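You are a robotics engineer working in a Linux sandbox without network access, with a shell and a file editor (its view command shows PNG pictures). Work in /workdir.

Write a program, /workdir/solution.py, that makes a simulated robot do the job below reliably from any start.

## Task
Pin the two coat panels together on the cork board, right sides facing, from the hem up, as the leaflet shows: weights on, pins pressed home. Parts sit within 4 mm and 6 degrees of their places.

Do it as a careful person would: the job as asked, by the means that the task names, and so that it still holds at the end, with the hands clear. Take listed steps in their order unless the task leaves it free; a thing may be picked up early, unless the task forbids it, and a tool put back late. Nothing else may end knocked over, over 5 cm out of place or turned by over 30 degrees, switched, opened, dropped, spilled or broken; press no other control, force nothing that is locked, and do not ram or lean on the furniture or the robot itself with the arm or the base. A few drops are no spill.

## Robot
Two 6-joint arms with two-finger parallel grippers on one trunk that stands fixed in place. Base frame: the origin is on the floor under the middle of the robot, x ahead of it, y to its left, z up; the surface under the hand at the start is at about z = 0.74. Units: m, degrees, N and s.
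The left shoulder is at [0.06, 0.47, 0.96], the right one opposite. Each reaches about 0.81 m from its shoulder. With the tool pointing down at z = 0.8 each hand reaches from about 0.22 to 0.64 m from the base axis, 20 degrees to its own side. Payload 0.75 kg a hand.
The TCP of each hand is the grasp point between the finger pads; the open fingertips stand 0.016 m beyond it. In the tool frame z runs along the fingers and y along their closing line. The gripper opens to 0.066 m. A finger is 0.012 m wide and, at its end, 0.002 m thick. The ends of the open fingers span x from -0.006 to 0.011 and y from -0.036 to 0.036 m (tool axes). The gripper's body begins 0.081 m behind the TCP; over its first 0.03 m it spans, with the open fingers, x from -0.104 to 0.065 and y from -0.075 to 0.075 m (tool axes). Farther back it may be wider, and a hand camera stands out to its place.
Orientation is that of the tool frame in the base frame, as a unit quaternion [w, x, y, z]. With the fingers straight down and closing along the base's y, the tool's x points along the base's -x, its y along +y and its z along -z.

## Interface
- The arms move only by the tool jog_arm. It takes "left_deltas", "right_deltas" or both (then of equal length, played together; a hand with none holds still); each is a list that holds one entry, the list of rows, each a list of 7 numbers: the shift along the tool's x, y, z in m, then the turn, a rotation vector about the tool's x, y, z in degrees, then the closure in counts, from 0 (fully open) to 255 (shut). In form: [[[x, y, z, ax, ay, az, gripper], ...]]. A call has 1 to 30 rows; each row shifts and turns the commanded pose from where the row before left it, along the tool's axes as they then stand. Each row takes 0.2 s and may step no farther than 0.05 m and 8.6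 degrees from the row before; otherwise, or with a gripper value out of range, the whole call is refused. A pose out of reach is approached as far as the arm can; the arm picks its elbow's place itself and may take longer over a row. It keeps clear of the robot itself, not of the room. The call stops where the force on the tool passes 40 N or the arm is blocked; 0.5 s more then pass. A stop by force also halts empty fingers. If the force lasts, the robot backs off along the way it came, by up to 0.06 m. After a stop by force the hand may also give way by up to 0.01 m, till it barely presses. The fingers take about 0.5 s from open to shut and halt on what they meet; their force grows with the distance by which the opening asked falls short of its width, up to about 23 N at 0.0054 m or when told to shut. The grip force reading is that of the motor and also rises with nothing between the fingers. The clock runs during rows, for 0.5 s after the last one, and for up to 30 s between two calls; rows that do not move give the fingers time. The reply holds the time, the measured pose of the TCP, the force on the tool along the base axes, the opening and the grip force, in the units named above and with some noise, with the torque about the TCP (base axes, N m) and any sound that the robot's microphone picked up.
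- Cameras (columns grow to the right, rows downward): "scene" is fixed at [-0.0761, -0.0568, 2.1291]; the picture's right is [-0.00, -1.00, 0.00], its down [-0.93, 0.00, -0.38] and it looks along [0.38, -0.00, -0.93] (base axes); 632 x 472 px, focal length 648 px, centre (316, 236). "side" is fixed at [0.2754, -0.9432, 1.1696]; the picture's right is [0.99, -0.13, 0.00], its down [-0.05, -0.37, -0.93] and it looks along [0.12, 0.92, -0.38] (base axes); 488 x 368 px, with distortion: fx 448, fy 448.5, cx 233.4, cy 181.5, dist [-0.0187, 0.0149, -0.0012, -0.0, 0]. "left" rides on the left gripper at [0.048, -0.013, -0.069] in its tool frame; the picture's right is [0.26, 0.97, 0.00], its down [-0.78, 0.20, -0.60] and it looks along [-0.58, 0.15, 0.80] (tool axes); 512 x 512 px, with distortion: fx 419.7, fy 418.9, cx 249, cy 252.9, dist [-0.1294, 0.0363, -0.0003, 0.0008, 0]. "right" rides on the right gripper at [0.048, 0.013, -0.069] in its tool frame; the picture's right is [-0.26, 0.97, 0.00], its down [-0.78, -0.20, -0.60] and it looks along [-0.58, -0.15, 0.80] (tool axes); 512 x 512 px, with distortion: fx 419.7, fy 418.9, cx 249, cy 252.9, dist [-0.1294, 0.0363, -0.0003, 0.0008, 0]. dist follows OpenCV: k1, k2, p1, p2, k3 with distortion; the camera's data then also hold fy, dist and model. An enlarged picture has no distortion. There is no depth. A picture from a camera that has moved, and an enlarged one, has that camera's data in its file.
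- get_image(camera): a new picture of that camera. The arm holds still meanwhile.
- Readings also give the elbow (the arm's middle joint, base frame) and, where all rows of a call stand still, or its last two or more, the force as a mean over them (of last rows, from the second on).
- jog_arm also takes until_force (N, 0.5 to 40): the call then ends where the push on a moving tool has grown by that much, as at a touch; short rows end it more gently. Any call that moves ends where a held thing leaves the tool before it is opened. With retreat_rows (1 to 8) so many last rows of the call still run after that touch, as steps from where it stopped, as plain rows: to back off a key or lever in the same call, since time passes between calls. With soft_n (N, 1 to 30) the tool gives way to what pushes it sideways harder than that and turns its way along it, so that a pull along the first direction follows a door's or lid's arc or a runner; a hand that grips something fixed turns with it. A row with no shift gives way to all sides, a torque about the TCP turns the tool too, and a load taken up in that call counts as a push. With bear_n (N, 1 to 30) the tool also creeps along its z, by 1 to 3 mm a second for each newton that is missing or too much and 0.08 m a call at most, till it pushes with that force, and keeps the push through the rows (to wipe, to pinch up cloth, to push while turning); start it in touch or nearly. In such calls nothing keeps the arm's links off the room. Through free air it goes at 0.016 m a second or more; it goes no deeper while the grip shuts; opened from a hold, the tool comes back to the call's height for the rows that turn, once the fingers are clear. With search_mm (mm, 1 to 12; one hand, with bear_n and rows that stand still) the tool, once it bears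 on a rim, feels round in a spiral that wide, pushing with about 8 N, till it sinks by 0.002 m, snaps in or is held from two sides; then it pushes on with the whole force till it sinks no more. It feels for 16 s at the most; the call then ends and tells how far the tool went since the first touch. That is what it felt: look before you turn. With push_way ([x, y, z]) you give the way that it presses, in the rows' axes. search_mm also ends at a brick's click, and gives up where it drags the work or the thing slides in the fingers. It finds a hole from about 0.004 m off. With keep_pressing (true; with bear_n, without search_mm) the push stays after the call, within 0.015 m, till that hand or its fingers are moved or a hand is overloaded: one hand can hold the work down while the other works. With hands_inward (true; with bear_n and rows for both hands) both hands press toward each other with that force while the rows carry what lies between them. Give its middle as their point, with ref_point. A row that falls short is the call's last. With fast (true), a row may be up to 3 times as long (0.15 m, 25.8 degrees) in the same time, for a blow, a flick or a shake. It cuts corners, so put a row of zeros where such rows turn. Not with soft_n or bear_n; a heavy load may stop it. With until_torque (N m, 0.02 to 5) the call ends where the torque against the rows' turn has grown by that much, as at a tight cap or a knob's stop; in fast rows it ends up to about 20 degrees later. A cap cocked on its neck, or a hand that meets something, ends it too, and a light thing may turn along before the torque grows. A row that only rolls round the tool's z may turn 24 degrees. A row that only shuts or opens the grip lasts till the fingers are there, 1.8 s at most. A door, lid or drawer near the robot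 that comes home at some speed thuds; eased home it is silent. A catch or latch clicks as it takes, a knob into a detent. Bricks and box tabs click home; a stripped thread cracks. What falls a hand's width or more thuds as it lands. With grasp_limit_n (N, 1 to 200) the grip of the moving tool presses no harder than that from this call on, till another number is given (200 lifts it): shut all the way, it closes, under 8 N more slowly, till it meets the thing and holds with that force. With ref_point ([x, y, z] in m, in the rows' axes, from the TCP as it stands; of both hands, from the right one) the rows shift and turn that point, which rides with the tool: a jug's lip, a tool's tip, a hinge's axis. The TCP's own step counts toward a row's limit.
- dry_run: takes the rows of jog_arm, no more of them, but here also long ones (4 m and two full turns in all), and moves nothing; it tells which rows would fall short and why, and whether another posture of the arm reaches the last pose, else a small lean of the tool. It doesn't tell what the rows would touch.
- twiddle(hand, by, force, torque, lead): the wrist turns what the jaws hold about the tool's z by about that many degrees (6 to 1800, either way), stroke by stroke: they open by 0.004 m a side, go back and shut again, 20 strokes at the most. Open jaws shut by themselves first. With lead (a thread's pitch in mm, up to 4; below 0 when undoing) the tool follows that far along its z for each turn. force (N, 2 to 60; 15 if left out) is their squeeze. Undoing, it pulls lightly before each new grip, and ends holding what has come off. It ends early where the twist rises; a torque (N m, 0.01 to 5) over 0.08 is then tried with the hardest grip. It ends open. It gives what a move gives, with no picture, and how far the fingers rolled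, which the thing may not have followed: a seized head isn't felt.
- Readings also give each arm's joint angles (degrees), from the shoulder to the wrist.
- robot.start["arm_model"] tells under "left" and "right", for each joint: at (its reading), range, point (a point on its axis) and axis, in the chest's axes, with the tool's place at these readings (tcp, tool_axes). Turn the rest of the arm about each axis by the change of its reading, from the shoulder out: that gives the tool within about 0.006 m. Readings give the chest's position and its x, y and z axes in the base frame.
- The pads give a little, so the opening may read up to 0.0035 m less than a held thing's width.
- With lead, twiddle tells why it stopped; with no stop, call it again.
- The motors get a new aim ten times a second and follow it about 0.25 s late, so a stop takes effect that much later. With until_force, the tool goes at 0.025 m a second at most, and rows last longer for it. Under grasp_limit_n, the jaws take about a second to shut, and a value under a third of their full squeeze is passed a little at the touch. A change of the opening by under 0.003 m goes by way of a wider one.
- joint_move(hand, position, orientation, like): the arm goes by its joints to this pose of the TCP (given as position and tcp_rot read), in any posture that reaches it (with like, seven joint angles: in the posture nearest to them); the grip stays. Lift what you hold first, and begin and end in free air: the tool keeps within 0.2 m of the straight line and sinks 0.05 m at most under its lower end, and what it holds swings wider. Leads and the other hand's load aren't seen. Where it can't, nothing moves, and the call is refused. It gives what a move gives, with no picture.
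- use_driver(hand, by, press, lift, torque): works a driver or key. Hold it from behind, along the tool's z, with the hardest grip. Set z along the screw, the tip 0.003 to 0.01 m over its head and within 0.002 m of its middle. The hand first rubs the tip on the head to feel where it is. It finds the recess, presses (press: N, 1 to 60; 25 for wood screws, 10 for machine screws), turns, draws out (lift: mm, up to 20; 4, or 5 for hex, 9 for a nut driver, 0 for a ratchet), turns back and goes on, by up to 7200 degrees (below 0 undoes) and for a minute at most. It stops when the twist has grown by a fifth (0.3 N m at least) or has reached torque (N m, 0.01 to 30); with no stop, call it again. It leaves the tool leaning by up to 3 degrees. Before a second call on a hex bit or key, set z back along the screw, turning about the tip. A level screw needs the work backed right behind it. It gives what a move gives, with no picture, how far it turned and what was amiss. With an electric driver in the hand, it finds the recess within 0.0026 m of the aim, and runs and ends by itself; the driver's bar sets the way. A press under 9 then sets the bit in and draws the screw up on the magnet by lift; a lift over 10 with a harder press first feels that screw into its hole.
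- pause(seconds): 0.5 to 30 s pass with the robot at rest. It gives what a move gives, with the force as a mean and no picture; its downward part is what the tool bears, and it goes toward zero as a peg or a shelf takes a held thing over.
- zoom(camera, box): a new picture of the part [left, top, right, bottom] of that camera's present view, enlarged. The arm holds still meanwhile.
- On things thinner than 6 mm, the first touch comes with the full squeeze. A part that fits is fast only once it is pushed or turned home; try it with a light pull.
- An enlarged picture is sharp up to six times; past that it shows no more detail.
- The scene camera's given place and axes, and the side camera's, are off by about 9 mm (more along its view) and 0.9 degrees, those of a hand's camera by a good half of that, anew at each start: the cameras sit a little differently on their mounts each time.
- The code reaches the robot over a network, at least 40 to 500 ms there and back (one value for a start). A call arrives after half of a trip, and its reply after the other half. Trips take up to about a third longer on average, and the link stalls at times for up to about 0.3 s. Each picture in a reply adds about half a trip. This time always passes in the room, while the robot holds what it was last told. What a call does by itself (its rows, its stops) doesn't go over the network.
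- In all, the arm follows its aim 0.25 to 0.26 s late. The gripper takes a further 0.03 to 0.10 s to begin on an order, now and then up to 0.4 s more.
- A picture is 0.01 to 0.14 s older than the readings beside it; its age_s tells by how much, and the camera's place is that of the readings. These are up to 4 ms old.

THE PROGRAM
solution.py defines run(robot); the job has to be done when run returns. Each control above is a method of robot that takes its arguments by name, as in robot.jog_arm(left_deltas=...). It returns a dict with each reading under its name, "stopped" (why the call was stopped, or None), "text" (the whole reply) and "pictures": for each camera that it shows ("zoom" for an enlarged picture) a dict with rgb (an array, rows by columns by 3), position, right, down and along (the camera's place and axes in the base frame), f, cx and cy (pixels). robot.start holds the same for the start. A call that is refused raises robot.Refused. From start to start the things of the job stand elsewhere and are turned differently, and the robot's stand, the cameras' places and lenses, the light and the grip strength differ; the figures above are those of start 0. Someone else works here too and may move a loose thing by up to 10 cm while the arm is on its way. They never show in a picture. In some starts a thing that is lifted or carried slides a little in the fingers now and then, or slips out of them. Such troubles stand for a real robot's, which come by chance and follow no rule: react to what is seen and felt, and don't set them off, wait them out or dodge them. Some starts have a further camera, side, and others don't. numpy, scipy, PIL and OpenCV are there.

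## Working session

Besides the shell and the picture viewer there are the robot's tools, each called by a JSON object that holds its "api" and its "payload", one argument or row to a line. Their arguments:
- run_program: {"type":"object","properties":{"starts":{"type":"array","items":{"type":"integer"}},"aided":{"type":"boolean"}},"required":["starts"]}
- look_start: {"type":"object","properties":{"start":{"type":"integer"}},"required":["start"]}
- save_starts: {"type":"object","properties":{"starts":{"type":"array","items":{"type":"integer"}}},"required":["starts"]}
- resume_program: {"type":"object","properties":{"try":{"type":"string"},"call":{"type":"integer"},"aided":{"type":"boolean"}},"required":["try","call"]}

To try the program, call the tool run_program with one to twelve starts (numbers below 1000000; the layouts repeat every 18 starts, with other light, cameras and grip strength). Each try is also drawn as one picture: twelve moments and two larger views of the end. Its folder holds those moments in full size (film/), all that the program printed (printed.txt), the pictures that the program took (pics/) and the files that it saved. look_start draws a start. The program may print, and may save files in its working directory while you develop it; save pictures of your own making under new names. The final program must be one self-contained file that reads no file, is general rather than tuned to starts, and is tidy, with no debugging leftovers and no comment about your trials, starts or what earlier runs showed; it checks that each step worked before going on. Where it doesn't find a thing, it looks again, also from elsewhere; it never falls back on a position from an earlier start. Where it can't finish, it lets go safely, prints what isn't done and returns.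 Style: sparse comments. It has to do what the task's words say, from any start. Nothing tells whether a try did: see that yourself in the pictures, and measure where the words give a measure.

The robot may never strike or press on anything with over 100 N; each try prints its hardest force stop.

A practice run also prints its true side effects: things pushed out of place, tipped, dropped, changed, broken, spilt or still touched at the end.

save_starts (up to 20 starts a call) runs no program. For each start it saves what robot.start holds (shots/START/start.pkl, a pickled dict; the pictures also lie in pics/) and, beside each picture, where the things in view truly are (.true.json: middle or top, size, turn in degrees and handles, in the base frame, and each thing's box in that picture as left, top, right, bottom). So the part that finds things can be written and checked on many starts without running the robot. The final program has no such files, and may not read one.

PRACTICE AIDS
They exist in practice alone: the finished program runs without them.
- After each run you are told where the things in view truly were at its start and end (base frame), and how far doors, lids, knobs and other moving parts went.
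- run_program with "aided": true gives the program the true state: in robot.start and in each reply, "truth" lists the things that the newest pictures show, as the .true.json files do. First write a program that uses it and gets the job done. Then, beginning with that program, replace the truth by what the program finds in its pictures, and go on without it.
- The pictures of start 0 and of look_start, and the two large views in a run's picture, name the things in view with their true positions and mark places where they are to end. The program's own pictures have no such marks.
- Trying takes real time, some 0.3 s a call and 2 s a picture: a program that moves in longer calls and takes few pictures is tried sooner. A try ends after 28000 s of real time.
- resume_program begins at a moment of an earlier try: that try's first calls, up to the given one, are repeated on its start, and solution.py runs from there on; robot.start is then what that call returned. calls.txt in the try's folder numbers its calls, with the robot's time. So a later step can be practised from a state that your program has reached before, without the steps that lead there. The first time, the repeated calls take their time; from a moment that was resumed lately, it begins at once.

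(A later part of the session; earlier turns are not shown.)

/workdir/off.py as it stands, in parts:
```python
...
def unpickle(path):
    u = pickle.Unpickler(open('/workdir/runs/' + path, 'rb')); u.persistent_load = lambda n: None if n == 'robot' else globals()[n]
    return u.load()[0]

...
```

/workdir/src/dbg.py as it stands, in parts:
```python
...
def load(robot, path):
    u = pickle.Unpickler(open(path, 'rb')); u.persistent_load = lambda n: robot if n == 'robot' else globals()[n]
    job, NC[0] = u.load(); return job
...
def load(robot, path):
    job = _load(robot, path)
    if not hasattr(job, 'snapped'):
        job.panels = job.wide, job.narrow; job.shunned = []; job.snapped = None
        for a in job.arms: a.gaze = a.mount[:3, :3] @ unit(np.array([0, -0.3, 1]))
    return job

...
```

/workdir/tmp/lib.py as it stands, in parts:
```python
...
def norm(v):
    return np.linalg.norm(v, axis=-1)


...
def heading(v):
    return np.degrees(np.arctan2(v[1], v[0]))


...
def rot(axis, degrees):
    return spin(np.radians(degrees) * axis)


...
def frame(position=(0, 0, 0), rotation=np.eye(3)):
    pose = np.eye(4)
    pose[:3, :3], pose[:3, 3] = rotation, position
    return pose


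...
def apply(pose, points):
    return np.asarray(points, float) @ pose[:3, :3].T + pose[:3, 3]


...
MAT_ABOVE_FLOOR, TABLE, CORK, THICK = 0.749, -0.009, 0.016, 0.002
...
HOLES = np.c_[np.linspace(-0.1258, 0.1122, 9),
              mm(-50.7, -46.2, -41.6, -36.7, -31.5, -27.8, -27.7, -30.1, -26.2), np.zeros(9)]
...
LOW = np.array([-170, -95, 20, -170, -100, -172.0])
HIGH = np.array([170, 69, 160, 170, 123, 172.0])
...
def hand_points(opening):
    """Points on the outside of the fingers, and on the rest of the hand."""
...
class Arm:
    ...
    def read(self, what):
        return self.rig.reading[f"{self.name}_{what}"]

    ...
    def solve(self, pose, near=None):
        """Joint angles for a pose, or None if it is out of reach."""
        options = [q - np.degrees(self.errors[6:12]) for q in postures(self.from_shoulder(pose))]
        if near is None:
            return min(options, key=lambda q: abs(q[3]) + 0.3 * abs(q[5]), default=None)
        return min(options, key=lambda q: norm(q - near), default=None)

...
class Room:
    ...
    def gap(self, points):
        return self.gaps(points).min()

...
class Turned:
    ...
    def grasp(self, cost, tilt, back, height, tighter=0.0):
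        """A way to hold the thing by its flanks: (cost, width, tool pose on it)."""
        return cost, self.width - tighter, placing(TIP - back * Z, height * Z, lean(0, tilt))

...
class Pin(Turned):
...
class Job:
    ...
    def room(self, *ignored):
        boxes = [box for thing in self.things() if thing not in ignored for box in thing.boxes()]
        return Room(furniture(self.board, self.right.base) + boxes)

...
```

```bash
cd /workdir && cat off.py | head -60; cat tmp/ed.py; ls runs | tail -40 | xargs; ls runs/*/step15.pkl | xargs
```

```text
"""offline helpers"""
import glob, json, os, pickle, sys
import numpy as np
from PIL import Image
src = ''.join(open(f).read() for f in sorted(glob.glob('/workdir/src/[a-z]_*.py')))
open('/workdir/tmp/lib.py', 'w').write(src)
exec(compile(src, '/workdir/tmp/lib.py', 'exec'))
np.set_printoptions(precision=2, suppress=True, linewidth=220)
def log(*a): print(*[round(float(v), 3) if isinstance(v, (float, np.floating)) else v for v in a])
def show(T): return '%s %s' % ((T[:3, 3] * 1000).round(1), np.degrees(turn_of(T)).round(1))
def keep(*a, **k): pass
def pic(f):
    d = json.load(open(f[:-4] + '.json')); d['rgb'] = np.array(Image.open(f).convert('RGB')); return d
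class Replay:
    def __init__(s, run):
        s.files = [f for f in sorted(glob.glob(run + '/pics/*.png')) if '/000_' not in f]
        s.robot = s; s.start = {'pictures': {'scene': pic(run + '/pics/000_scene.png')}}
    def picture(s, cam, box=None): return View(pic(s.files.pop(0)))
def save(name, img, k=1):
    im = Image.fromarray(np.clip(img, 0, 255).astype(np.uint8))
    if k != 1: im = im.resize((int(im.width * k), int(im.height * k)), Image.BICUBIC)
    im.save('/workdir/tmp/' + name)
def dots(view, pts, k=1, img=None, col=(0, 255, 255), r=1):
    img = cv2.resize(view.rgb, None, fx=k, fy=k, interpolation=cv2.INTER_CUBIC) if img is None else img
    for p in view.project(pts):
        cv2.circle(img, tuple(np.round(((p + .5) * k - .5)).astype(int).tolist()), r, col, -1)
    return img
def tile(ims, cols):
    h = max(i.shape[0] for i in ims); w = max(i.shape[1] for i in ims)
    M = np.zeros((h * ((len(ims) + cols - 1) // cols), w * cols, 3), np.float32)
    for k, i in enumerate(ims): M[k // cols * h:k // cols * h + i.shape[0], k % cols * w:k % cols * w + i.shape[1]] = i
    return M
def unpickle(path):
    u = pickle.Unpickler(open('/workdir/runs/' + path, 'rb')); u.persistent_load = lambda n: None if n == 'robot' else globals()[n]
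    return u.load()[0]

def case(*a): pass
def uncase(path):
    packed, r, kind, colour, pose = pickle.load(open(path, 'rb')); views = []
    for d in packed:
        v = View(dict(rgb=d['rgb'], f=1, cx=0, cy=0, right=X, down=Y, along=Z, position=X)); d.pop('rgb'); v.__dict__.update(d); views.append(v)
    room = Room.__new__(Room); room.__dict__.update(r)
    return views, room, globals()[kind](colour, pose)

class FakeRobot:
    Refused = KeyError
    def __init__(s, run):
        s.files = [f for f in sorted(glob.glob('/workdir/runs/' + run + '/pics/*.png')) if '/000_' not in f]
        s.start = {'pictures': {'scene': pic('/workdir/runs/' + run + '/pics/000_scene.png')}}
    def get_image(s, camera): return dict(text='', pictures={camera: pic(s.files.pop(0))})
    def zoom(s, camera, box): return dict(text='', pictures={'zoom': pic(s.files.pop(0))})
def first_views(run):
    o = Overhead(Rig(FakeRobot(run))); return o.find_mat()[1]
def sub(f, a, b):
    s = open('/workdir/src/'+f).read(); assert s.count(a) == 1, (f, a, s.count(a)); open('/workdir/src/'+f,'w').write(s.replace(a, b))
def cut(f, a, b, new):
    """replaces from a up to (not including) b"""
    s = open('/workdir/src/'+f).read(); i = s.index(a); j = s.index(b, i + 1) if b else len(s)
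    open('/workdir/src/'+f,'w').write(s[:i] + new + s[j:])
044_start16 044_start17 044_start3 044_start5 045_start37 045_start39 045_start40 045_start44 045_start46 045_start47 045_start48 045_start51 047_start10 047_start21 047_start28 047_start3 047_start39 047_start46 047_start57 047_start64 048_start10 048_start28 048_start46 048_start64 049_start10 049_start28 049_start46 049_start64 050_start209 050_start54 050_start56 050_start59 050_start60 050_start61 050_start63 050_start67 050_start68 050_start70 050_start71 050_start75
runs/027_start0/step15.pkl runs/045_start37/step15.pkl runs/045_start40/step15.pkl runs/045_start44/step15.pkl runs/045_start47/step15.pkl runs/045_start48/step15.pkl runs/045_start51/step15.pkl runs/050_start209/step15.pkl runs/050_start54/step15.pkl runs/050_start59/step15.pkl runs/050_start60/step15.pkl runs/050_start68/step15.pkl runs/050_start70/step15.pkl runs/050_start71/step15.pkl runs/050_start75/step15.pkl
```

```bash
cd /workdir && cat > tmp/reach.py <<'E'
exec(open('/workdir/off.py').read())
for r in sorted(glob.glob('/workdir/runs/0[45]*/step2.pkl')):
    name = r.split('/')[-2]; s = int(name.split('start')[1])
    if s % 18 not in (3,5,16,15): continue
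    try: job = unpickle(name + '/step2.pkl')
    except Exception as e: print(name, e); continue
    seat = job.board @ frame(HOLES[8] + 2 * THICK * Z - Pin.foot)
    for arm in job.arms:
        out = []
        for tilt in (44, 49, 54, 57, 60, 63):
            shallow = (0.0044 - 0.005 * abs(np.cos(np.radians(tilt)))) / abs(np.sin(np.radians(tilt)))
            hold = Pin('red').grasp(0, tilt, shallow, 0.0035)[2]
            tool = frame(seat[:3,3], rot(Z, heading((seat - arm.base)[:3,3]))) @ hold
            H = HIGH.copy(); HIGH[1] = 120; LOW[2] = 0
            q = arm.solve(tool); HIGH[:] = H
            out.append('-' if q is None else '%.1f/%.0f' % (q[1], q[2]))
        print(name, arm.name[0], 'dist %.0f' % (1000*norm((seat - arm.base)[:2,3])), 'dz %.0f' % (1000*(seat-arm.base)[2,3]), np.degrees(arm.errors[6:12]).round(1), *out)
E
python3 tmp/reach.py
```

```text
044_start16 l dist 772 dz -182 [0. 0. 0. 0. 0. 0.] - - 77.5/23 74.7/31 73.3/36 72.7/39
044_start16 r dist 747 dz -183 [-0.6 -0.2 -0.3  2.   0.6  0.6] 73.4/27 68.5/39 66.4/46 65.8/50 65.5/52 65.5/55
044_start3 l dist 765 dz -182 [0. 0. 0. 0. 0. 0.] - - 73.3/32 71.7/37 70.8/41 70.4/44
044_start3 r dist 748 dz -183 [ 0.9 -0.1 -0.3 -1.7 -0.7 -3.1] 74.1/25 68.8/38 66.6/46 65.9/49 65.6/52 65.6/54
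044_start5 l dist 772 dz -182 [0. 0. 0. 0. 0. 0.] - - 77.9/23 74.9/30 73.5/35 72.8/39
044_start5 r dist 745 dz -182 [ 1.5  0.   0.  -2.4 -0.7  3.9] 72.2/28 67.9/40 65.9/47 65.3/50 65.0/53 65.0/55
045_start39 l dist 767 dz -181 [ 0.6 -0.2 -0.3 -1.1  0.4 -1.1] - - 74.0/31 72.3/36 71.3/40 70.8/43
045_start39 r dist 747 dz -181 [ 0.8 -0.2 -0.2 -1.7 -0.7 -3.5] 73.2/27 68.4/39 66.3/46 65.6/50 65.3/52 65.3/54
045_start51 l dist 762 dz -181 [ 0.   0.2 -0.5  1.1  1.9  3.9] - 77.1/21 71.7/35 70.4/40 69.6/43 69.3/46
045_start51 r dist 610 dz -183 [-0.1  0.   0.3  1.7 -1.3  4.5] 42.0/91 42.1/95 42.7/98 43.4/99 44.1/100 45.1/101
047_start21 l dist 790 dz -182 [0. 0. 0. 0. 0. 0.] - - - - - -
047_start21 r dist 748 dz -183 [-0.6 -0.1 -0.3 -1.7 -0.6 -3.9] 74.0/25 68.8/38 66.6/46 65.9/49 65.6/52 65.6/54
047_start3 l dist 765 dz -182 [0. 0. 0. 0. 0. 0.] - - 73.3/32 71.7/37 70.8/41 70.4/44
047_start3 r dist 748 dz -183 [ 0.9 -0.1 -0.2 -1.7 -0.7 -3.1] 74.1/25 68.8/38 66.6/46 65.9/49 65.6/52 65.6/54
047_start39 l dist 752 dz -182 [0. 0. 0. 0. 0. 0.] - 70.8/34 68.1/43 67.3/46 66.9/49 66.8/51
047_start39 r dist 747 dz -181 [ 0.7 -0.2 -0.2 -1.7 -0.7 -3.6] 73.2/27 68.4/39 66.2/47 65.6/50 65.3/52 65.3/55
047_start57 l dist 783 dz -182 [0. 0. 0. 0. 0. 0.] - - - - 80.6/21 78.2/28
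047_start57 r dist 748 dz -182 [ 0.2  0.2 -0.3 -1.7 -0.8 -3.7] 73.5/26 68.5/39 66.3/46 65.6/49 65.3/52 65.3/54
050_start59 l dist 769 dz -183 [ 0.2 -0.2  0.3 -1.4 -1.3  0.4] - - 75.9/27 73.7/33 72.6/37 72.1/41
050_start59 r dist 745 dz -182 [ 0.4 -0.  -0.  -2.3 -0.6  4.4] 72.2/28 67.8/40 65.8/47 65.2/50 65.0/53 65.0/55
050_start70 l dist 763 dz -182 [-1.3  0.2  0.1  2.7  0.6  1.8] - 77.9/20 72.1/34 70.8/39 70.0/42 69.7/45
050_start70 r dist 747 dz -183 [-1.  -0.2 -0.3  2.   0.6  0.3] 73.6/26 68.7/39 66.5/46 65.9/50 65.6/52 65.6/54
050_start75 l dist 768 dz -182 [ 0.3 -0.2 -0.4 -1.   0.5 -0.9] - - 74.5/30 72.6/35 71.6/39 71.1/42
050_start75 r dist 747 dz -182 [ 0.6 -0.1 -0.2 -1.7 -0.8 -3.5] 73.3/27 68.4/39 66.3/46 65.7/50 65.4/52 65.4/54
```

```bash
cd /workdir && cat > tmp/reach2.py <<'E'
exec(open('/workdir/off.py').read())
job = unpickle('050_start70/step15.pkl')
seat = job.board @ frame(HOLES[8] + 2 * THICK * Z - Pin.foot)
arm = job.right; room = job.room(); HIGH[1] = 120
for h in (0.0035, 0.0055):
  for tilt in (49, 52, 54, 57, 60):
    out = []
    shallow = (0.0044 - 0.005 * abs(np.cos(np.radians(tilt)))) / abs(np.sin(np.radians(tilt)))
    hold = Pin('red').grasp(0, tilt, shallow, h)[2]
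    for turn in range(0, 25, 4):
        tool = frame(seat[:3,3], rot(Z, turn + heading((seat - arm.base)[:3,3]))) @ hold
        q = arm.solve(tool); f, b = hand_points(0.013)
        out.append(('-' if q is None else '%.1f' % q[1]) + '/%.1f/%.0f' % (1000*room.gap(apply(tool, f)), 1000*room.gap(apply(tool, b))))
    print(h, tilt, *['%14s' % o for o in out])
E
python3 tmp/reach2.py; for r in 050_start59 050_start75 045_start39; do echo == $r; grep -E "fetch|cheapest set the|PIN|FAIL" runs/$r/log.txt | tail -7 | cut -c1-120; done
```

```text
0.0035 49   69.3/-0.3/29   69.5/-0.8/29   70.2/-1.1/29   71.3/-0.3/29    73.1/0.8/29    76.1/2.5/29       -/4.1/29
0.0035 52   67.7/-1.8/24   67.9/-1.8/24   68.5/-1.8/24   69.4/-0.9/24    70.9/0.8/24    73.0/2.4/24    76.6/4.1/24
0.0035 54   67.0/-1.9/21   67.2/-2.1/21   67.7/-2.2/21   68.6/-0.9/21    69.9/0.8/21    71.9/2.4/21    74.8/4.1/21
0.0035 57   66.3/-1.9/15   66.5/-2.1/15   67.0/-2.1/15   67.8/-1.0/15    69.0/0.8/16    70.8/2.4/16    73.3/4.0/16
0.0035 60    66.0/-2.0/9    66.1/-2.2/9    66.6/-2.0/9    67.4/-1.1/9    68.6/0.8/10    70.2/2.4/11    72.5/4.0/11
0.0055 49   69.1/-0.3/31   69.3/-0.6/31   69.9/-0.6/31   71.0/-0.3/31    72.8/0.8/31    75.8/2.5/31       -/4.1/31
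0.0055 52   67.5/-0.3/26   67.7/-0.8/26   68.2/-1.1/26   69.2/-0.3/26    70.6/0.8/26    72.8/2.4/26    76.3/4.1/26
0.0055 54   66.8/-0.8/23   66.9/-0.8/23   67.4/-1.0/23   68.3/-0.8/23    69.7/0.8/23    71.6/2.4/23    74.5/4.1/23
0.0055 57   66.1/-1.9/17   66.2/-2.1/17   66.7/-2.1/17   67.5/-1.0/17    68.8/0.8/18    70.5/2.4/18    73.0/4.0/18
0.0055 60   65.7/-2.0/11   65.9/-2.2/11   66.3/-2.0/11   67.1/-1.1/11    68.3/0.8/12    69.9/2.4/13    72.2/4.0/13
== 050_start59
[534 2506/258] PIN 8 [-0.41 -0.18  0.63] [-0.37 -0.06]
[551 2549/266] fetch right red pin 6.661 tilt 57.0 h 2.411
[561 2583/269]    cheapest set the red pin 10.398
[561 2583/269] FAILURE there is no way to get there with the right hand 
[599 2705/310] fetch right red pin 6.62 tilt 57.0 h 2.411
[609 2723/314]    cheapest set the red pin 9.15
[630 2843/316] PIN 9 [ 0.68  0.58 -0.58] [0.35 0.63]
== 050_start75
[458 2218/218] PIN 7 [-0.39  1.21 -0.05] [-0.19 -1.62]
[462 2227/221] fetch right white pin 1.065 tilt 54.0 h -0.562
[470 2261/224]    cheapest set the white pin 1.055
[490 2392/228] PIN 8 [-0.13  0.1  -0.56] [-0.87 -1.  ]
[506 2491/234] fetch right red pin 5.313 tilt 57.0 h -0.589
[516 2536/238]    cheapest set the red pin 4.581
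[537 2722/241] PIN 9 [ 0.34  0.72 -0.57] [0.86 0.07]
== 045_start39
[663 2575/351] FAILURE no white pin is in sight
[718 2798/469] FAILURE no white pin is in sight
[773 2989/578] FAILURE no white pin is in sight
[828 3166/679] FAILURE no white pin is in sight
[883 3376/798] FAILURE no white pin is in sight
[938 3584/919] FAILURE no white pin is in sight
[993 3751/1012] FAILURE no white pin is in sight
```

```bash
cd /workdir && ./S 050_start67; W=130 ./R 050_start67 454 540 "fix|seen|board|dump|shown|starts|cheapest|TRUTH" | head -70; grep -h "loose" runs/050_start67/log.txt | head -3 | tr -s ' ' | cut -c1-250
```

```text
== 050_start67
[287 981/113] STOPPED jog_arm stopped in row 7 (right hand): the held thing left the tool; the commanded 
[287 981/113] FAILURE the pin slipped 
[326 1220/150] STOPPED jog_arm stopped in row 12 (right hand): the held thing left the tool; the commanded
[327 1251/150] FAILURE the pin slipped 
[464 1915/235] FAILURE the right hand missed the white pin 
[505 2217/276] FAILURE the pin slipped 
[507 2222/276] STOPPED jog_arm stopped in row 1 (right hand): the held thing left the tool; the commanded 
[543 2490/315] FAILURE the pin slipped 
[683 3212/410] STOPPED jog_arm stopped in row 10 (right hand): the held thing left the tool; the commanded
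[684 3240/410] FAILURE the pin slipped 
[722 3470/448] FAILURE the pin slipped 
[724 3476/448] STOPPED jog_arm stopped in row 1 (right hand): the held thing left the tool; the commanded 
[750 3606/487] STOPPED jog_arm stopped in row 5 (right hand): the held thing left the tool; the commanded 
[751 3607/488] FAILURE the white pin slipped 
[797 4001/527] FAILURE the pin slipped 
[837 4408/570] STOPPED jog_arm stopped in row 8 (right hand): the held thing left the tool; the commanded 
[838 4417/570] FAILURE the pin slipped 
[877 4759/615] STOPPED jog_arm stopped in row 10 (right hand): the held thing left the tool; the commanded
[878 4771/615] FAILURE the pin slipped 
[919 5099/649] STOPPED jog_arm stopped in row 10 (right hand): the held thing left the tool; the commanded
[920 5119/649] FAILURE the pin slipped 
[927 5131/649] END False snaps 7
0:13@145 1:33@216 2:53@268 3:53@268 4:75@298 5:168@564 6:188@623 7:205@662 8:239@781 9:273@913 10:375@1511 11:406@1683 12:454@1871 13:608@2798 14:656@2985 15:921@5120
[927 5131/649] TRUTH side [5 0 14] 0/0 front [5 -29 16] 0/0 b[2 -1 31]/0 b[3 -1 31]/0 p[2 -2 21]/0 p[2 -1 21]/0 p[-60 -308 16]/0 p[2 -1 20]/0 p[-19 -283 3]/90 p[2 -1 21]/0 p[2 -1 20]/0 p[2 -1 20]/0 p[2 -1 20]/0
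454 PIN 5 [1.22 -0.31 -1.3] [0.28 -0.17]
454 STEP 12 set pin 5 True clock 942.8
458 narrow panel 0.782 [-0.1 -0. 0.] [0. 0. 0.3]
458 wide panel 0.99 [-0.1 0.5 0.] [0. 0. 0.1]
458 fetch right white pin 2.271 tilt 57.0 h -0.589
461 inspect white pin [-156.16 -361.31 5.5] now [-1.21 0.28 -0.] 1.0
462 r miss [0.3 -0. -0.2] 0.4 F [0 0 -2] o 17.7
463 r miss [3.9 -0.4 4.6] 0.6 F [4 -4 13] o 17.4
464 r miss [3.9 -0.3 4.6] 0.8 F [2 -5 14] o 17.1
464 RAISED the right hand missed the white pin
464 FAILURE the right hand missed the white pin 
481 narrow panel 0.672 [-0. -0.2 0.] [0. 0. 0.2]
481 wide panel 0.983 [-0.1 0.5 0.] [0. 0. 0.1]
481 loose r[-27 -282 6] w[-85 -385 5] w[-157 -361 6] w[-62 -307 24]^
481 fetch right white pin 3.946 tilt 44.0 h -0.332
484 inspect white pin [-62.24 -307.29 24.] now [0.09 -0.09 0.] 0.954
485 r miss [-1.1 -1.3 -2.7] 0.5 F [-2 -3 0] o 18.0
486 r miss [-0.6 -0.6 -2.2] 0.1 F [-1 -1 -1] o 18.0
487 r miss [-0.1 -0.2 0.1] 0.2 F [3 3 -1] o 18.0
488 r miss [-0.3 -0. 0.2] 0.2 F [-1 -3 0] o 9.9
489 tug 5.5 [-0.43 -0.14 0.46] 44.131 [4.3, 2.2, -5.1] 9.9
490 tug 5.5 [-0.54 1.09 2.54] 44.036 [1.8, -3.2, -4.2] 9.9
491 tug 12.0 [-1.11 -2.16 8.58] 44.492 [2.3, 5.3, -1.1] 9.9
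497 inspect white pin [-62.15 -307.38 24.] now [0.18 -0.17 0.] 1.074
498 r miss [-0.7 1.4 -0.6] 0.2 F [1 1 0] o 17.1
499 r miss [0.2 0. 1.3] 0.2 F [-5 -2 -1] o 17.1
500 r miss [0.9 0.6 1.] 0.3 F [-2 -1 0] o 17.1
501 r miss [1.8 -0.6 0.8] 0.3 F [2 -1 5] o 9.6
503 tug 6.0 [-0.88 0.7 4.04] 15.964 [0.4, 1.7, -0.7] 12.5
505 tug 6.0 [4.32 0.5 15.7] 31.957 [-2.2, -2.5, 10.2] 2.3
505 RAISED the pin slipped
505 FAILURE the pin slipped 
507 STOPPED jog_arm stopped in row 1 (right hand): the held thing left the tool; the commanded 
522 narrow panel 0.655 [0. -0.2 0.] [0. 0. 0.2]
522 wide panel 0.984 [-0.1 0.5 0.] [0. 0. 0.1]
522 loose r[-27 -282 6] w[-85 -385 5] w[-157 -361 6] w[-62 -307 24]^
522 fetch right white pin 6.946 tilt 44.0 h -0.332
525 inspect white pin [-62.37 -307.17 23.99] now [-0.11 -0.55 0.01] 1.985
526 r miss [1.1 -0.5 -1.3] 0.2 F [1 0 0] o 18.0
527 r miss [-0.3 -0.7 -0.1] 0.3 F [-1 -2 0] o 18.0
528 r miss [-0.5 -0.5 0.] 0.3 F [-2 -3 0] o 9.6
529 tug 5.5 [-0.32 0.05 0.13] 45.136 [5.5, 5.6, -5.5] 9.6
530 tug 5.5 [-0.45 -0.24 0.23] 45.275 [1.5, 1.9, -3.3] 9.6
535 inspect white pin [-62.49 -307.72 24.] now [0.48 0.31 0.] 1.839
536 r miss [0.3 -0. -0.1] 0.1 F [3 1 0] o 16.2
537 r miss [-0.9 0.4 0.8] 0.3 F [-2 -1 0] o 16.2
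538 r miss [-0.1 0.5 1.] 0.1 F [0 1 8] o 16.2
539 r miss [0.2 -0.7 1.1] 0.0 F [-1 -1 3] o 9.6
[13 145/27] loose b[103 335 14]^ b[-31 385 14]^ r[ -25 -283 6] r[-153 -334 6] r[ 123 -283 6] w[ -83 -386 6] w[ 41 -408 5] w[-155 -362 6] w[ -6 -439 5] w[ 40 -313 24]^ w[ -60 -312 24]^
[302 1028/136] loose r[ -25 -282 6] r[-154 -334 5] w[ -84 -386 5] w[ 41 -408 5] w[-156 -361 5] w[ -7 -438 6] w[ -61 -308 24]^
[344 1332/175] loose r[ -26 -282 6] r[-154 -334 5] w[ -84 -386 6] w[ 41 -408 6] w[-156 -361 6] w[ -7 -439 5] w[ -61 -307 24]^
```

```bash
cd /workdir && W=150 ./R 050_start67 273 330 "fix|seen|board|dump|shown|starts|cheapest" | head -50
```

```text
273 PIN 2 [0.5 0.04 -1.35] [0.71 0.95]
273 STEP 9 set pin 2 True clock 524.6
277 narrow panel 0.904 [-0.4 -0.2 0.] [-0. 0. 0.1]
277 wide panel 1.0 [-0.1 0.5 0.] [0. 0. 0.]
277 fetch right white pin 0.672 tilt 49.0 h -0.473
280 inspect white pin [-60.17 -312.39 23.99] now [-0.36 1.08 0.02] 1.921
281 r miss [-0.4 -0.3 -0.6] 0.2 F [0 0 -1] o 18.0
282 r miss [-0.9 -0. 1.1] 0.3 F [-4 -2 0] o 18.0
283 r miss [0.4 -0. 0.9] 0.1 F [2 0 -1] o 18.0
284 r miss [1.7 2. 1.7] 0.6 F [3 2 -1] o 9.6
285 tug 5.5 [0.02 -0.22 0.72] 47.679 [4.8, 2.0, -4.4] 9.6
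286 tug 5.5 [-0.15 -0.11 1.63] 47.725 [6.2, 1.8, -6.3] 9.6
287 STOPPED jog_arm stopped in row 7 (right hand): the held thing left the tool; the commanded 
287 tug 12.0 [0.22 -0.38 13.58] 47.752 [-2.8, -0.7, 0.5] 2.6
287 RAISED the pin slipped
287 FAILURE the pin slipped 
288 TRUTH side [3 0 14] 0/0 front [3 -29 16] 0/0 b[1 -1 31]/0 b[2 -1 31]/0 p[-148 -335 3]/90 p[-161 -361 3]/90 p[-60 -308 16]/1 p[-78 -389 3]/90 p[-20
302 narrow panel 0.91 [-0.5 -0.4 0.] [-0. 0. 0.1]
302 wide panel 0.975 [-0.2 0.4 0.] [0. 0. 0.]
302 loose r[-25 -282 6] r[-154 -334 5] w[-84 -386 5] w[41 -408 5] w[-156 -361 5] w[-7 -438 6] w[-61 -308 24]^
304 narrow panel 0.911 [-0.4 -0.2 0.] [0. 0. 0.1]
304 wide panel 0.99 [-0.1 0.5 0.] [0. 0. 0.]
304 fetch right white pin 0.671 tilt 49.0 h -0.473
307 inspect white pin [-60.78 -307.67 24.] now [0.17 0.91 0.01] 2.566
308 r miss [-0.3 -0.1 -1.1] 0.3 F [0 1 -1] o 17.4
309 r miss [-0.4 -0.3 -0.1] 0.2 F [-1 -2 0] o 17.4
310 r miss [-0.4 -1.5 -0.6] 0.3 F [-4 -2 1] o 9.6
311 tug 5.5 [-0.18 0.01 0.19] 47.728 [7.5, 2.3, -4.3] 9.6
312 tug 5.5 [-0.35 -0.01 0.29] 47.75 [10.3, 4.2, -3.2] 9.6
317 inspect white pin [-60.61 -306.76 24.] now [0.34 -0.89 -0.] 0.928
318 r miss [-0.1 -0.4 -0.6] 0.3 F [3 2 -1] o 16.5
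319 r miss [-0.7 0.1 1.2] 0.2 F [-5 -2 0] o 16.5
320 r miss [0.5 0.1 1.1] 0.2 F [-2 -1 0] o 16.5
321 r miss [0.9 -0.8 1.1] 0.3 F [1 -2 2] o 9.9
323 tug 6.0 [-1.3 0.64 4.44] 15.822 [2.9, 3.0, -2.4] 12.5
325 tug 6.0 [-1.34 1.27 8.22] 31.262 [-5.8, -2.8, 5.4] 12.8
326 STOPPED jog_arm stopped in row 12 (right hand): the held thing left the tool; the commanded
327 tug 8.0 [2.55 -2.57 11.66] 43.561 [1.7, -0.2, 3.0] 4.3
327 RAISED the pin slipped
327 FAILURE the pin slipped 
328 TRUTH side [3 0 14] 0/0 front [3 -29 16] 0/0 b[1 -1 31]/0 b[2 -1 31]/0 p[-148 -335 3]/90 p[-161 -361 3]/90 p[-60 -308 16]/0 p[-78 -389 3]/90 p[-19
```

```bash
cd /workdir && cat > tmp/stand.py <<'E'
import json,glob,numpy as np
seen={}
for d in sorted(glob.glob('/workdir/shots/*'), key=lambda d:(int(d.split('/')[-1])%18,int(d.split('/')[-1]))):
    s=int(d.split('/')[-1]); f=glob.glob(d+'/pics/*scene*.true.json')
    if not f: continue
    T=json.load(open(f[0])); T=T if isinstance(T,list) else T.get('things',T)
    b=[t for t in T if 'pinning' in t['name']][0]['centre']
    print(s%18,s,[(t['name'][-1:], *((np.array(t['centre'])-b)*1000).round().astype(int)[:2].tolist(), round(t['tilt'])) for t in T if 'pin' in t['name'] and 'pinning' not in t['name'] and t.get('tilt',90)<45])
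E
python3 tmp/stand.py; grep -h TRUTH runs/050_start67/log.txt | head -1 | tr -s ' '; ls runs/050_start67 | grep -v -E "^[ck][0-9]" | xargs
```

```text
0 0 [('n', -110, -313, 0)]
0 18 [('n', -110, -313, 0)]
0 216 [('n', -110, -313, 0)]
1 1 [('n', -133, -333, 10), ('n', -60, -313, 0), ('n', -10, -313, 0), ('n', 36, -342, 6)]
1 19 [('n', -133, -333, 10), ('n', -60, -313, 0), ('n', -10, -313, 0), ('n', 36, -342, 6)]
1 37 [('n', -133, -333, 10), ('n', -60, -312, 0), ('n', -10, -313, 0), ('n', 36, -341, 6)]
1 217 [('n', -133, -333, 10), ('n', -60, -312, 0), ('n', -10, -313, 0), ('n', 36, -341, 6)]
2 2 []
2 20 []
2 38 []
2 200 []
2 218 []
3 3 [('n', -85, -358, 0), ('n', -14, -371, 4), ('n', 15, -358, 0), ('n', 40, -313, 0)]
3 201 [('n', -85, -358, 0), ('n', -14, -371, 4), ('n', 15, -357, 0), ('n', 40, -312, 0)]
3 219 [('n', -85, -358, 0), ('n', -14, -371, 4), ('n', 15, -358, 0), ('n', 40, -313, 0)]
4 4 []
4 202 []
5 5 [('n', -10, -313, 0), ('n', 94, -298, 0)]
5 203 [('n', -10, -313, 0), ('n', 94, -298, 0)]
6 6 [('n', -60, -313, 0), ('n', -10, -313, 0), ('n', 15, -358, 0), ('n', 40, -313, 0)]
6 204 [('n', -60, -313, 0), ('n', -10, -313, 0), ('n', 15, -358, 0), ('n', 40, -313, 0)]
7 7 [('n', -10, -312, 0), ('n', 40, -312, 0)]
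7 205 [('n', -10, -313, 0), ('n', 40, -313, 0)]
8 8 []
8 206 []
9 9 [('n', 15, -358, 0), ('n', 40, -313, 0)]
9 207 [('n', 15, -358, 0), ('n', 40, -313, 0)]
10 10 [('n', -10, -313, 0), ('n', 40, -313, 0)]
10 28 [('n', -10, -313, 0), ('n', 40, -313, 0)]
10 100 [('n', -10, -313, 0), ('n', 40, -313, 0)]
10 208 [('n', -10, -313, 0), ('n', 40, -313, 0)]
10 1000 [('n', -10, -313, 0), ('n', 40, -313, 0)]
10 1018 [('n', -10, -313, 0), ('n', 40, -313, 0)]
11 11 [('n', -35, -358, 0)]
11 101 [('n', -35, -358, 0)]
11 209 [('n', -35, -358, 0)]
12 12 [('n', -14, -340, 0), ('n', 15, -358, 0)]
12 102 [('n', -14, -340, 0), ('n', 15, -358, 0)]
12 210 [('n', -14, -340, 0), ('n', 15, -358, 0)]
13 13 [('n', -60, -313, 0), ('n', 40, -313, 0)]
13 211 [('n', -60, -313, 0), ('n', 40, -313, 0)]
13 1003 [('n', -60, -313, 0), ('n', 40, -313, 0)]
14 14 [('n', -60, -313, 0), ('n', 37, -294, 3)]
14 212 [('n', -60, -313, 0), ('n', 37, -294, 3)]
15 15 [('n', -85, -358, 0), ('n', -60, -313, 0), ('n', 15, -358, 0)]
15 213 [('n', -85, -358, 0), ('n', -60, -313, 0), ('n', 15, -358, 0)]
16 16 [('n', -60, -313, 0), ('n', -10, -313, 0), ('n', 19, -308, 0)]
16 214 [('n', -60, -313, 0), ('n', -10, -313, 0), ('n', 19, -308, 0)]
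17 17 [('n', -14, -333, 6), ('n', 40, -313, 0)]
17 215 [('n', -14, -333, 6), ('n', 40, -313, 0)]
[288 982/113] TRUTH side [ 3 0 14] 0/0 front [ 3 -29 16] 0/0 b[ 1 -1 31]/0 b[ 2 -1 31]/0 p[-148 -335 3]/90 p[-161 -361 3]/90 p[ -60 -308 16]/1 p[ -78 -389 3]/90 p[ -20 -283 3]/90 p[ -2 -441 2]/90 p[ 0 -1 20]/0 p[ 36 -409 3]/90 p[ 0 0 20]/1 board [ 0. -1.] 0
calls.txt film film.png log.txt pics printed.txt solution.py step0.pkl step1.pkl step10.pkl step11.pkl step12.pkl step13.pkl step14.pkl step2.pkl step3.pkl step4.pkl step5.pkl step6.pkl step7.pkl step8.pkl step9.pkl
```

```bash
cd /workdir && for r in runs/04[4-9]* runs/050*; do grep -B1 -A8 -E "tug 6.0 .* (1[4-9]|2[0-6]|3[3-5])\.[0-9]+ \[" $r/log.txt | grep -E "tug [68]|tug 16|miss" | awk -v r=$(basename $r) 'BEGIN{s=""} /miss/{s=s" | "$NF} /tug/{s=s" "$NF} END{if(s!="")print r,s}' | cut -c1-200; done
```

```text
047_start10  | 9.7 9.7 9.7 9.7 9.7 9.7 9.7 9.7 9.7
047_start21  | 10.6 9.8 9.8 9.8 9.8 9.8 9.8
047_start3  | 9.9 10.1 10.1 10.3 10.3 9.9 9.9
047_start39  | 9.9 9.9 10.0 10.0 9.9 9.9
047_start46  | 9.9 9.9 9.9 9.9 9.9 9.9 9.9 9.9 9.9
047_start57  | 9.7 9.7 9.7 9.7 9.7 9.7 9.7
047_start64  | 9.7 9.7 9.7 9.9 9.7 9.7 9.7 9.7 9.7 9.7 | 10.0 10.0 10.0 9.9 9.9 9.9 9.9 9.9 9.9 9.9
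048_start10  | 10.1 9.7 9.7 9.7 9.7
049_start10  | 12.6 9.7 9.7 9.7 9.7 9.7
049_start28  | 10.8 9.8 9.8 10.1 9.8 9.8 9.8
049_start46  | 9.9 9.9 9.9 9.9 9.9 9.9
049_start64  | 10.1 9.7 9.9 9.7 9.7 9.7 9.7
050_start59  | 10.1 9.9 9.9 9.9 9.9 9.9 9.9
050_start67  | 9.9 12.5 12.8 4.3 | 9.6 12.5 2.3 | 9.6 12.5 4.1 | 9.9 12.5 12.8 2.6 | 9.9 12.5 2.3 | 9.9 12.5 11.9 3.8 | 10.1 12.5 12.2 3.8 | 9.6 12.5 11.9 4.1 | 9.9 12.5 12.8 3.5
050_start70  | 9.9 9.9 9.9 9.9 9.9 9.9 9.9
050_start71  | 9.7 9.9 9.9 9.9 9.9 9.9 9.7
050_start75  | 10.0 9.6 9.8 10.0 9.6 9.6
```

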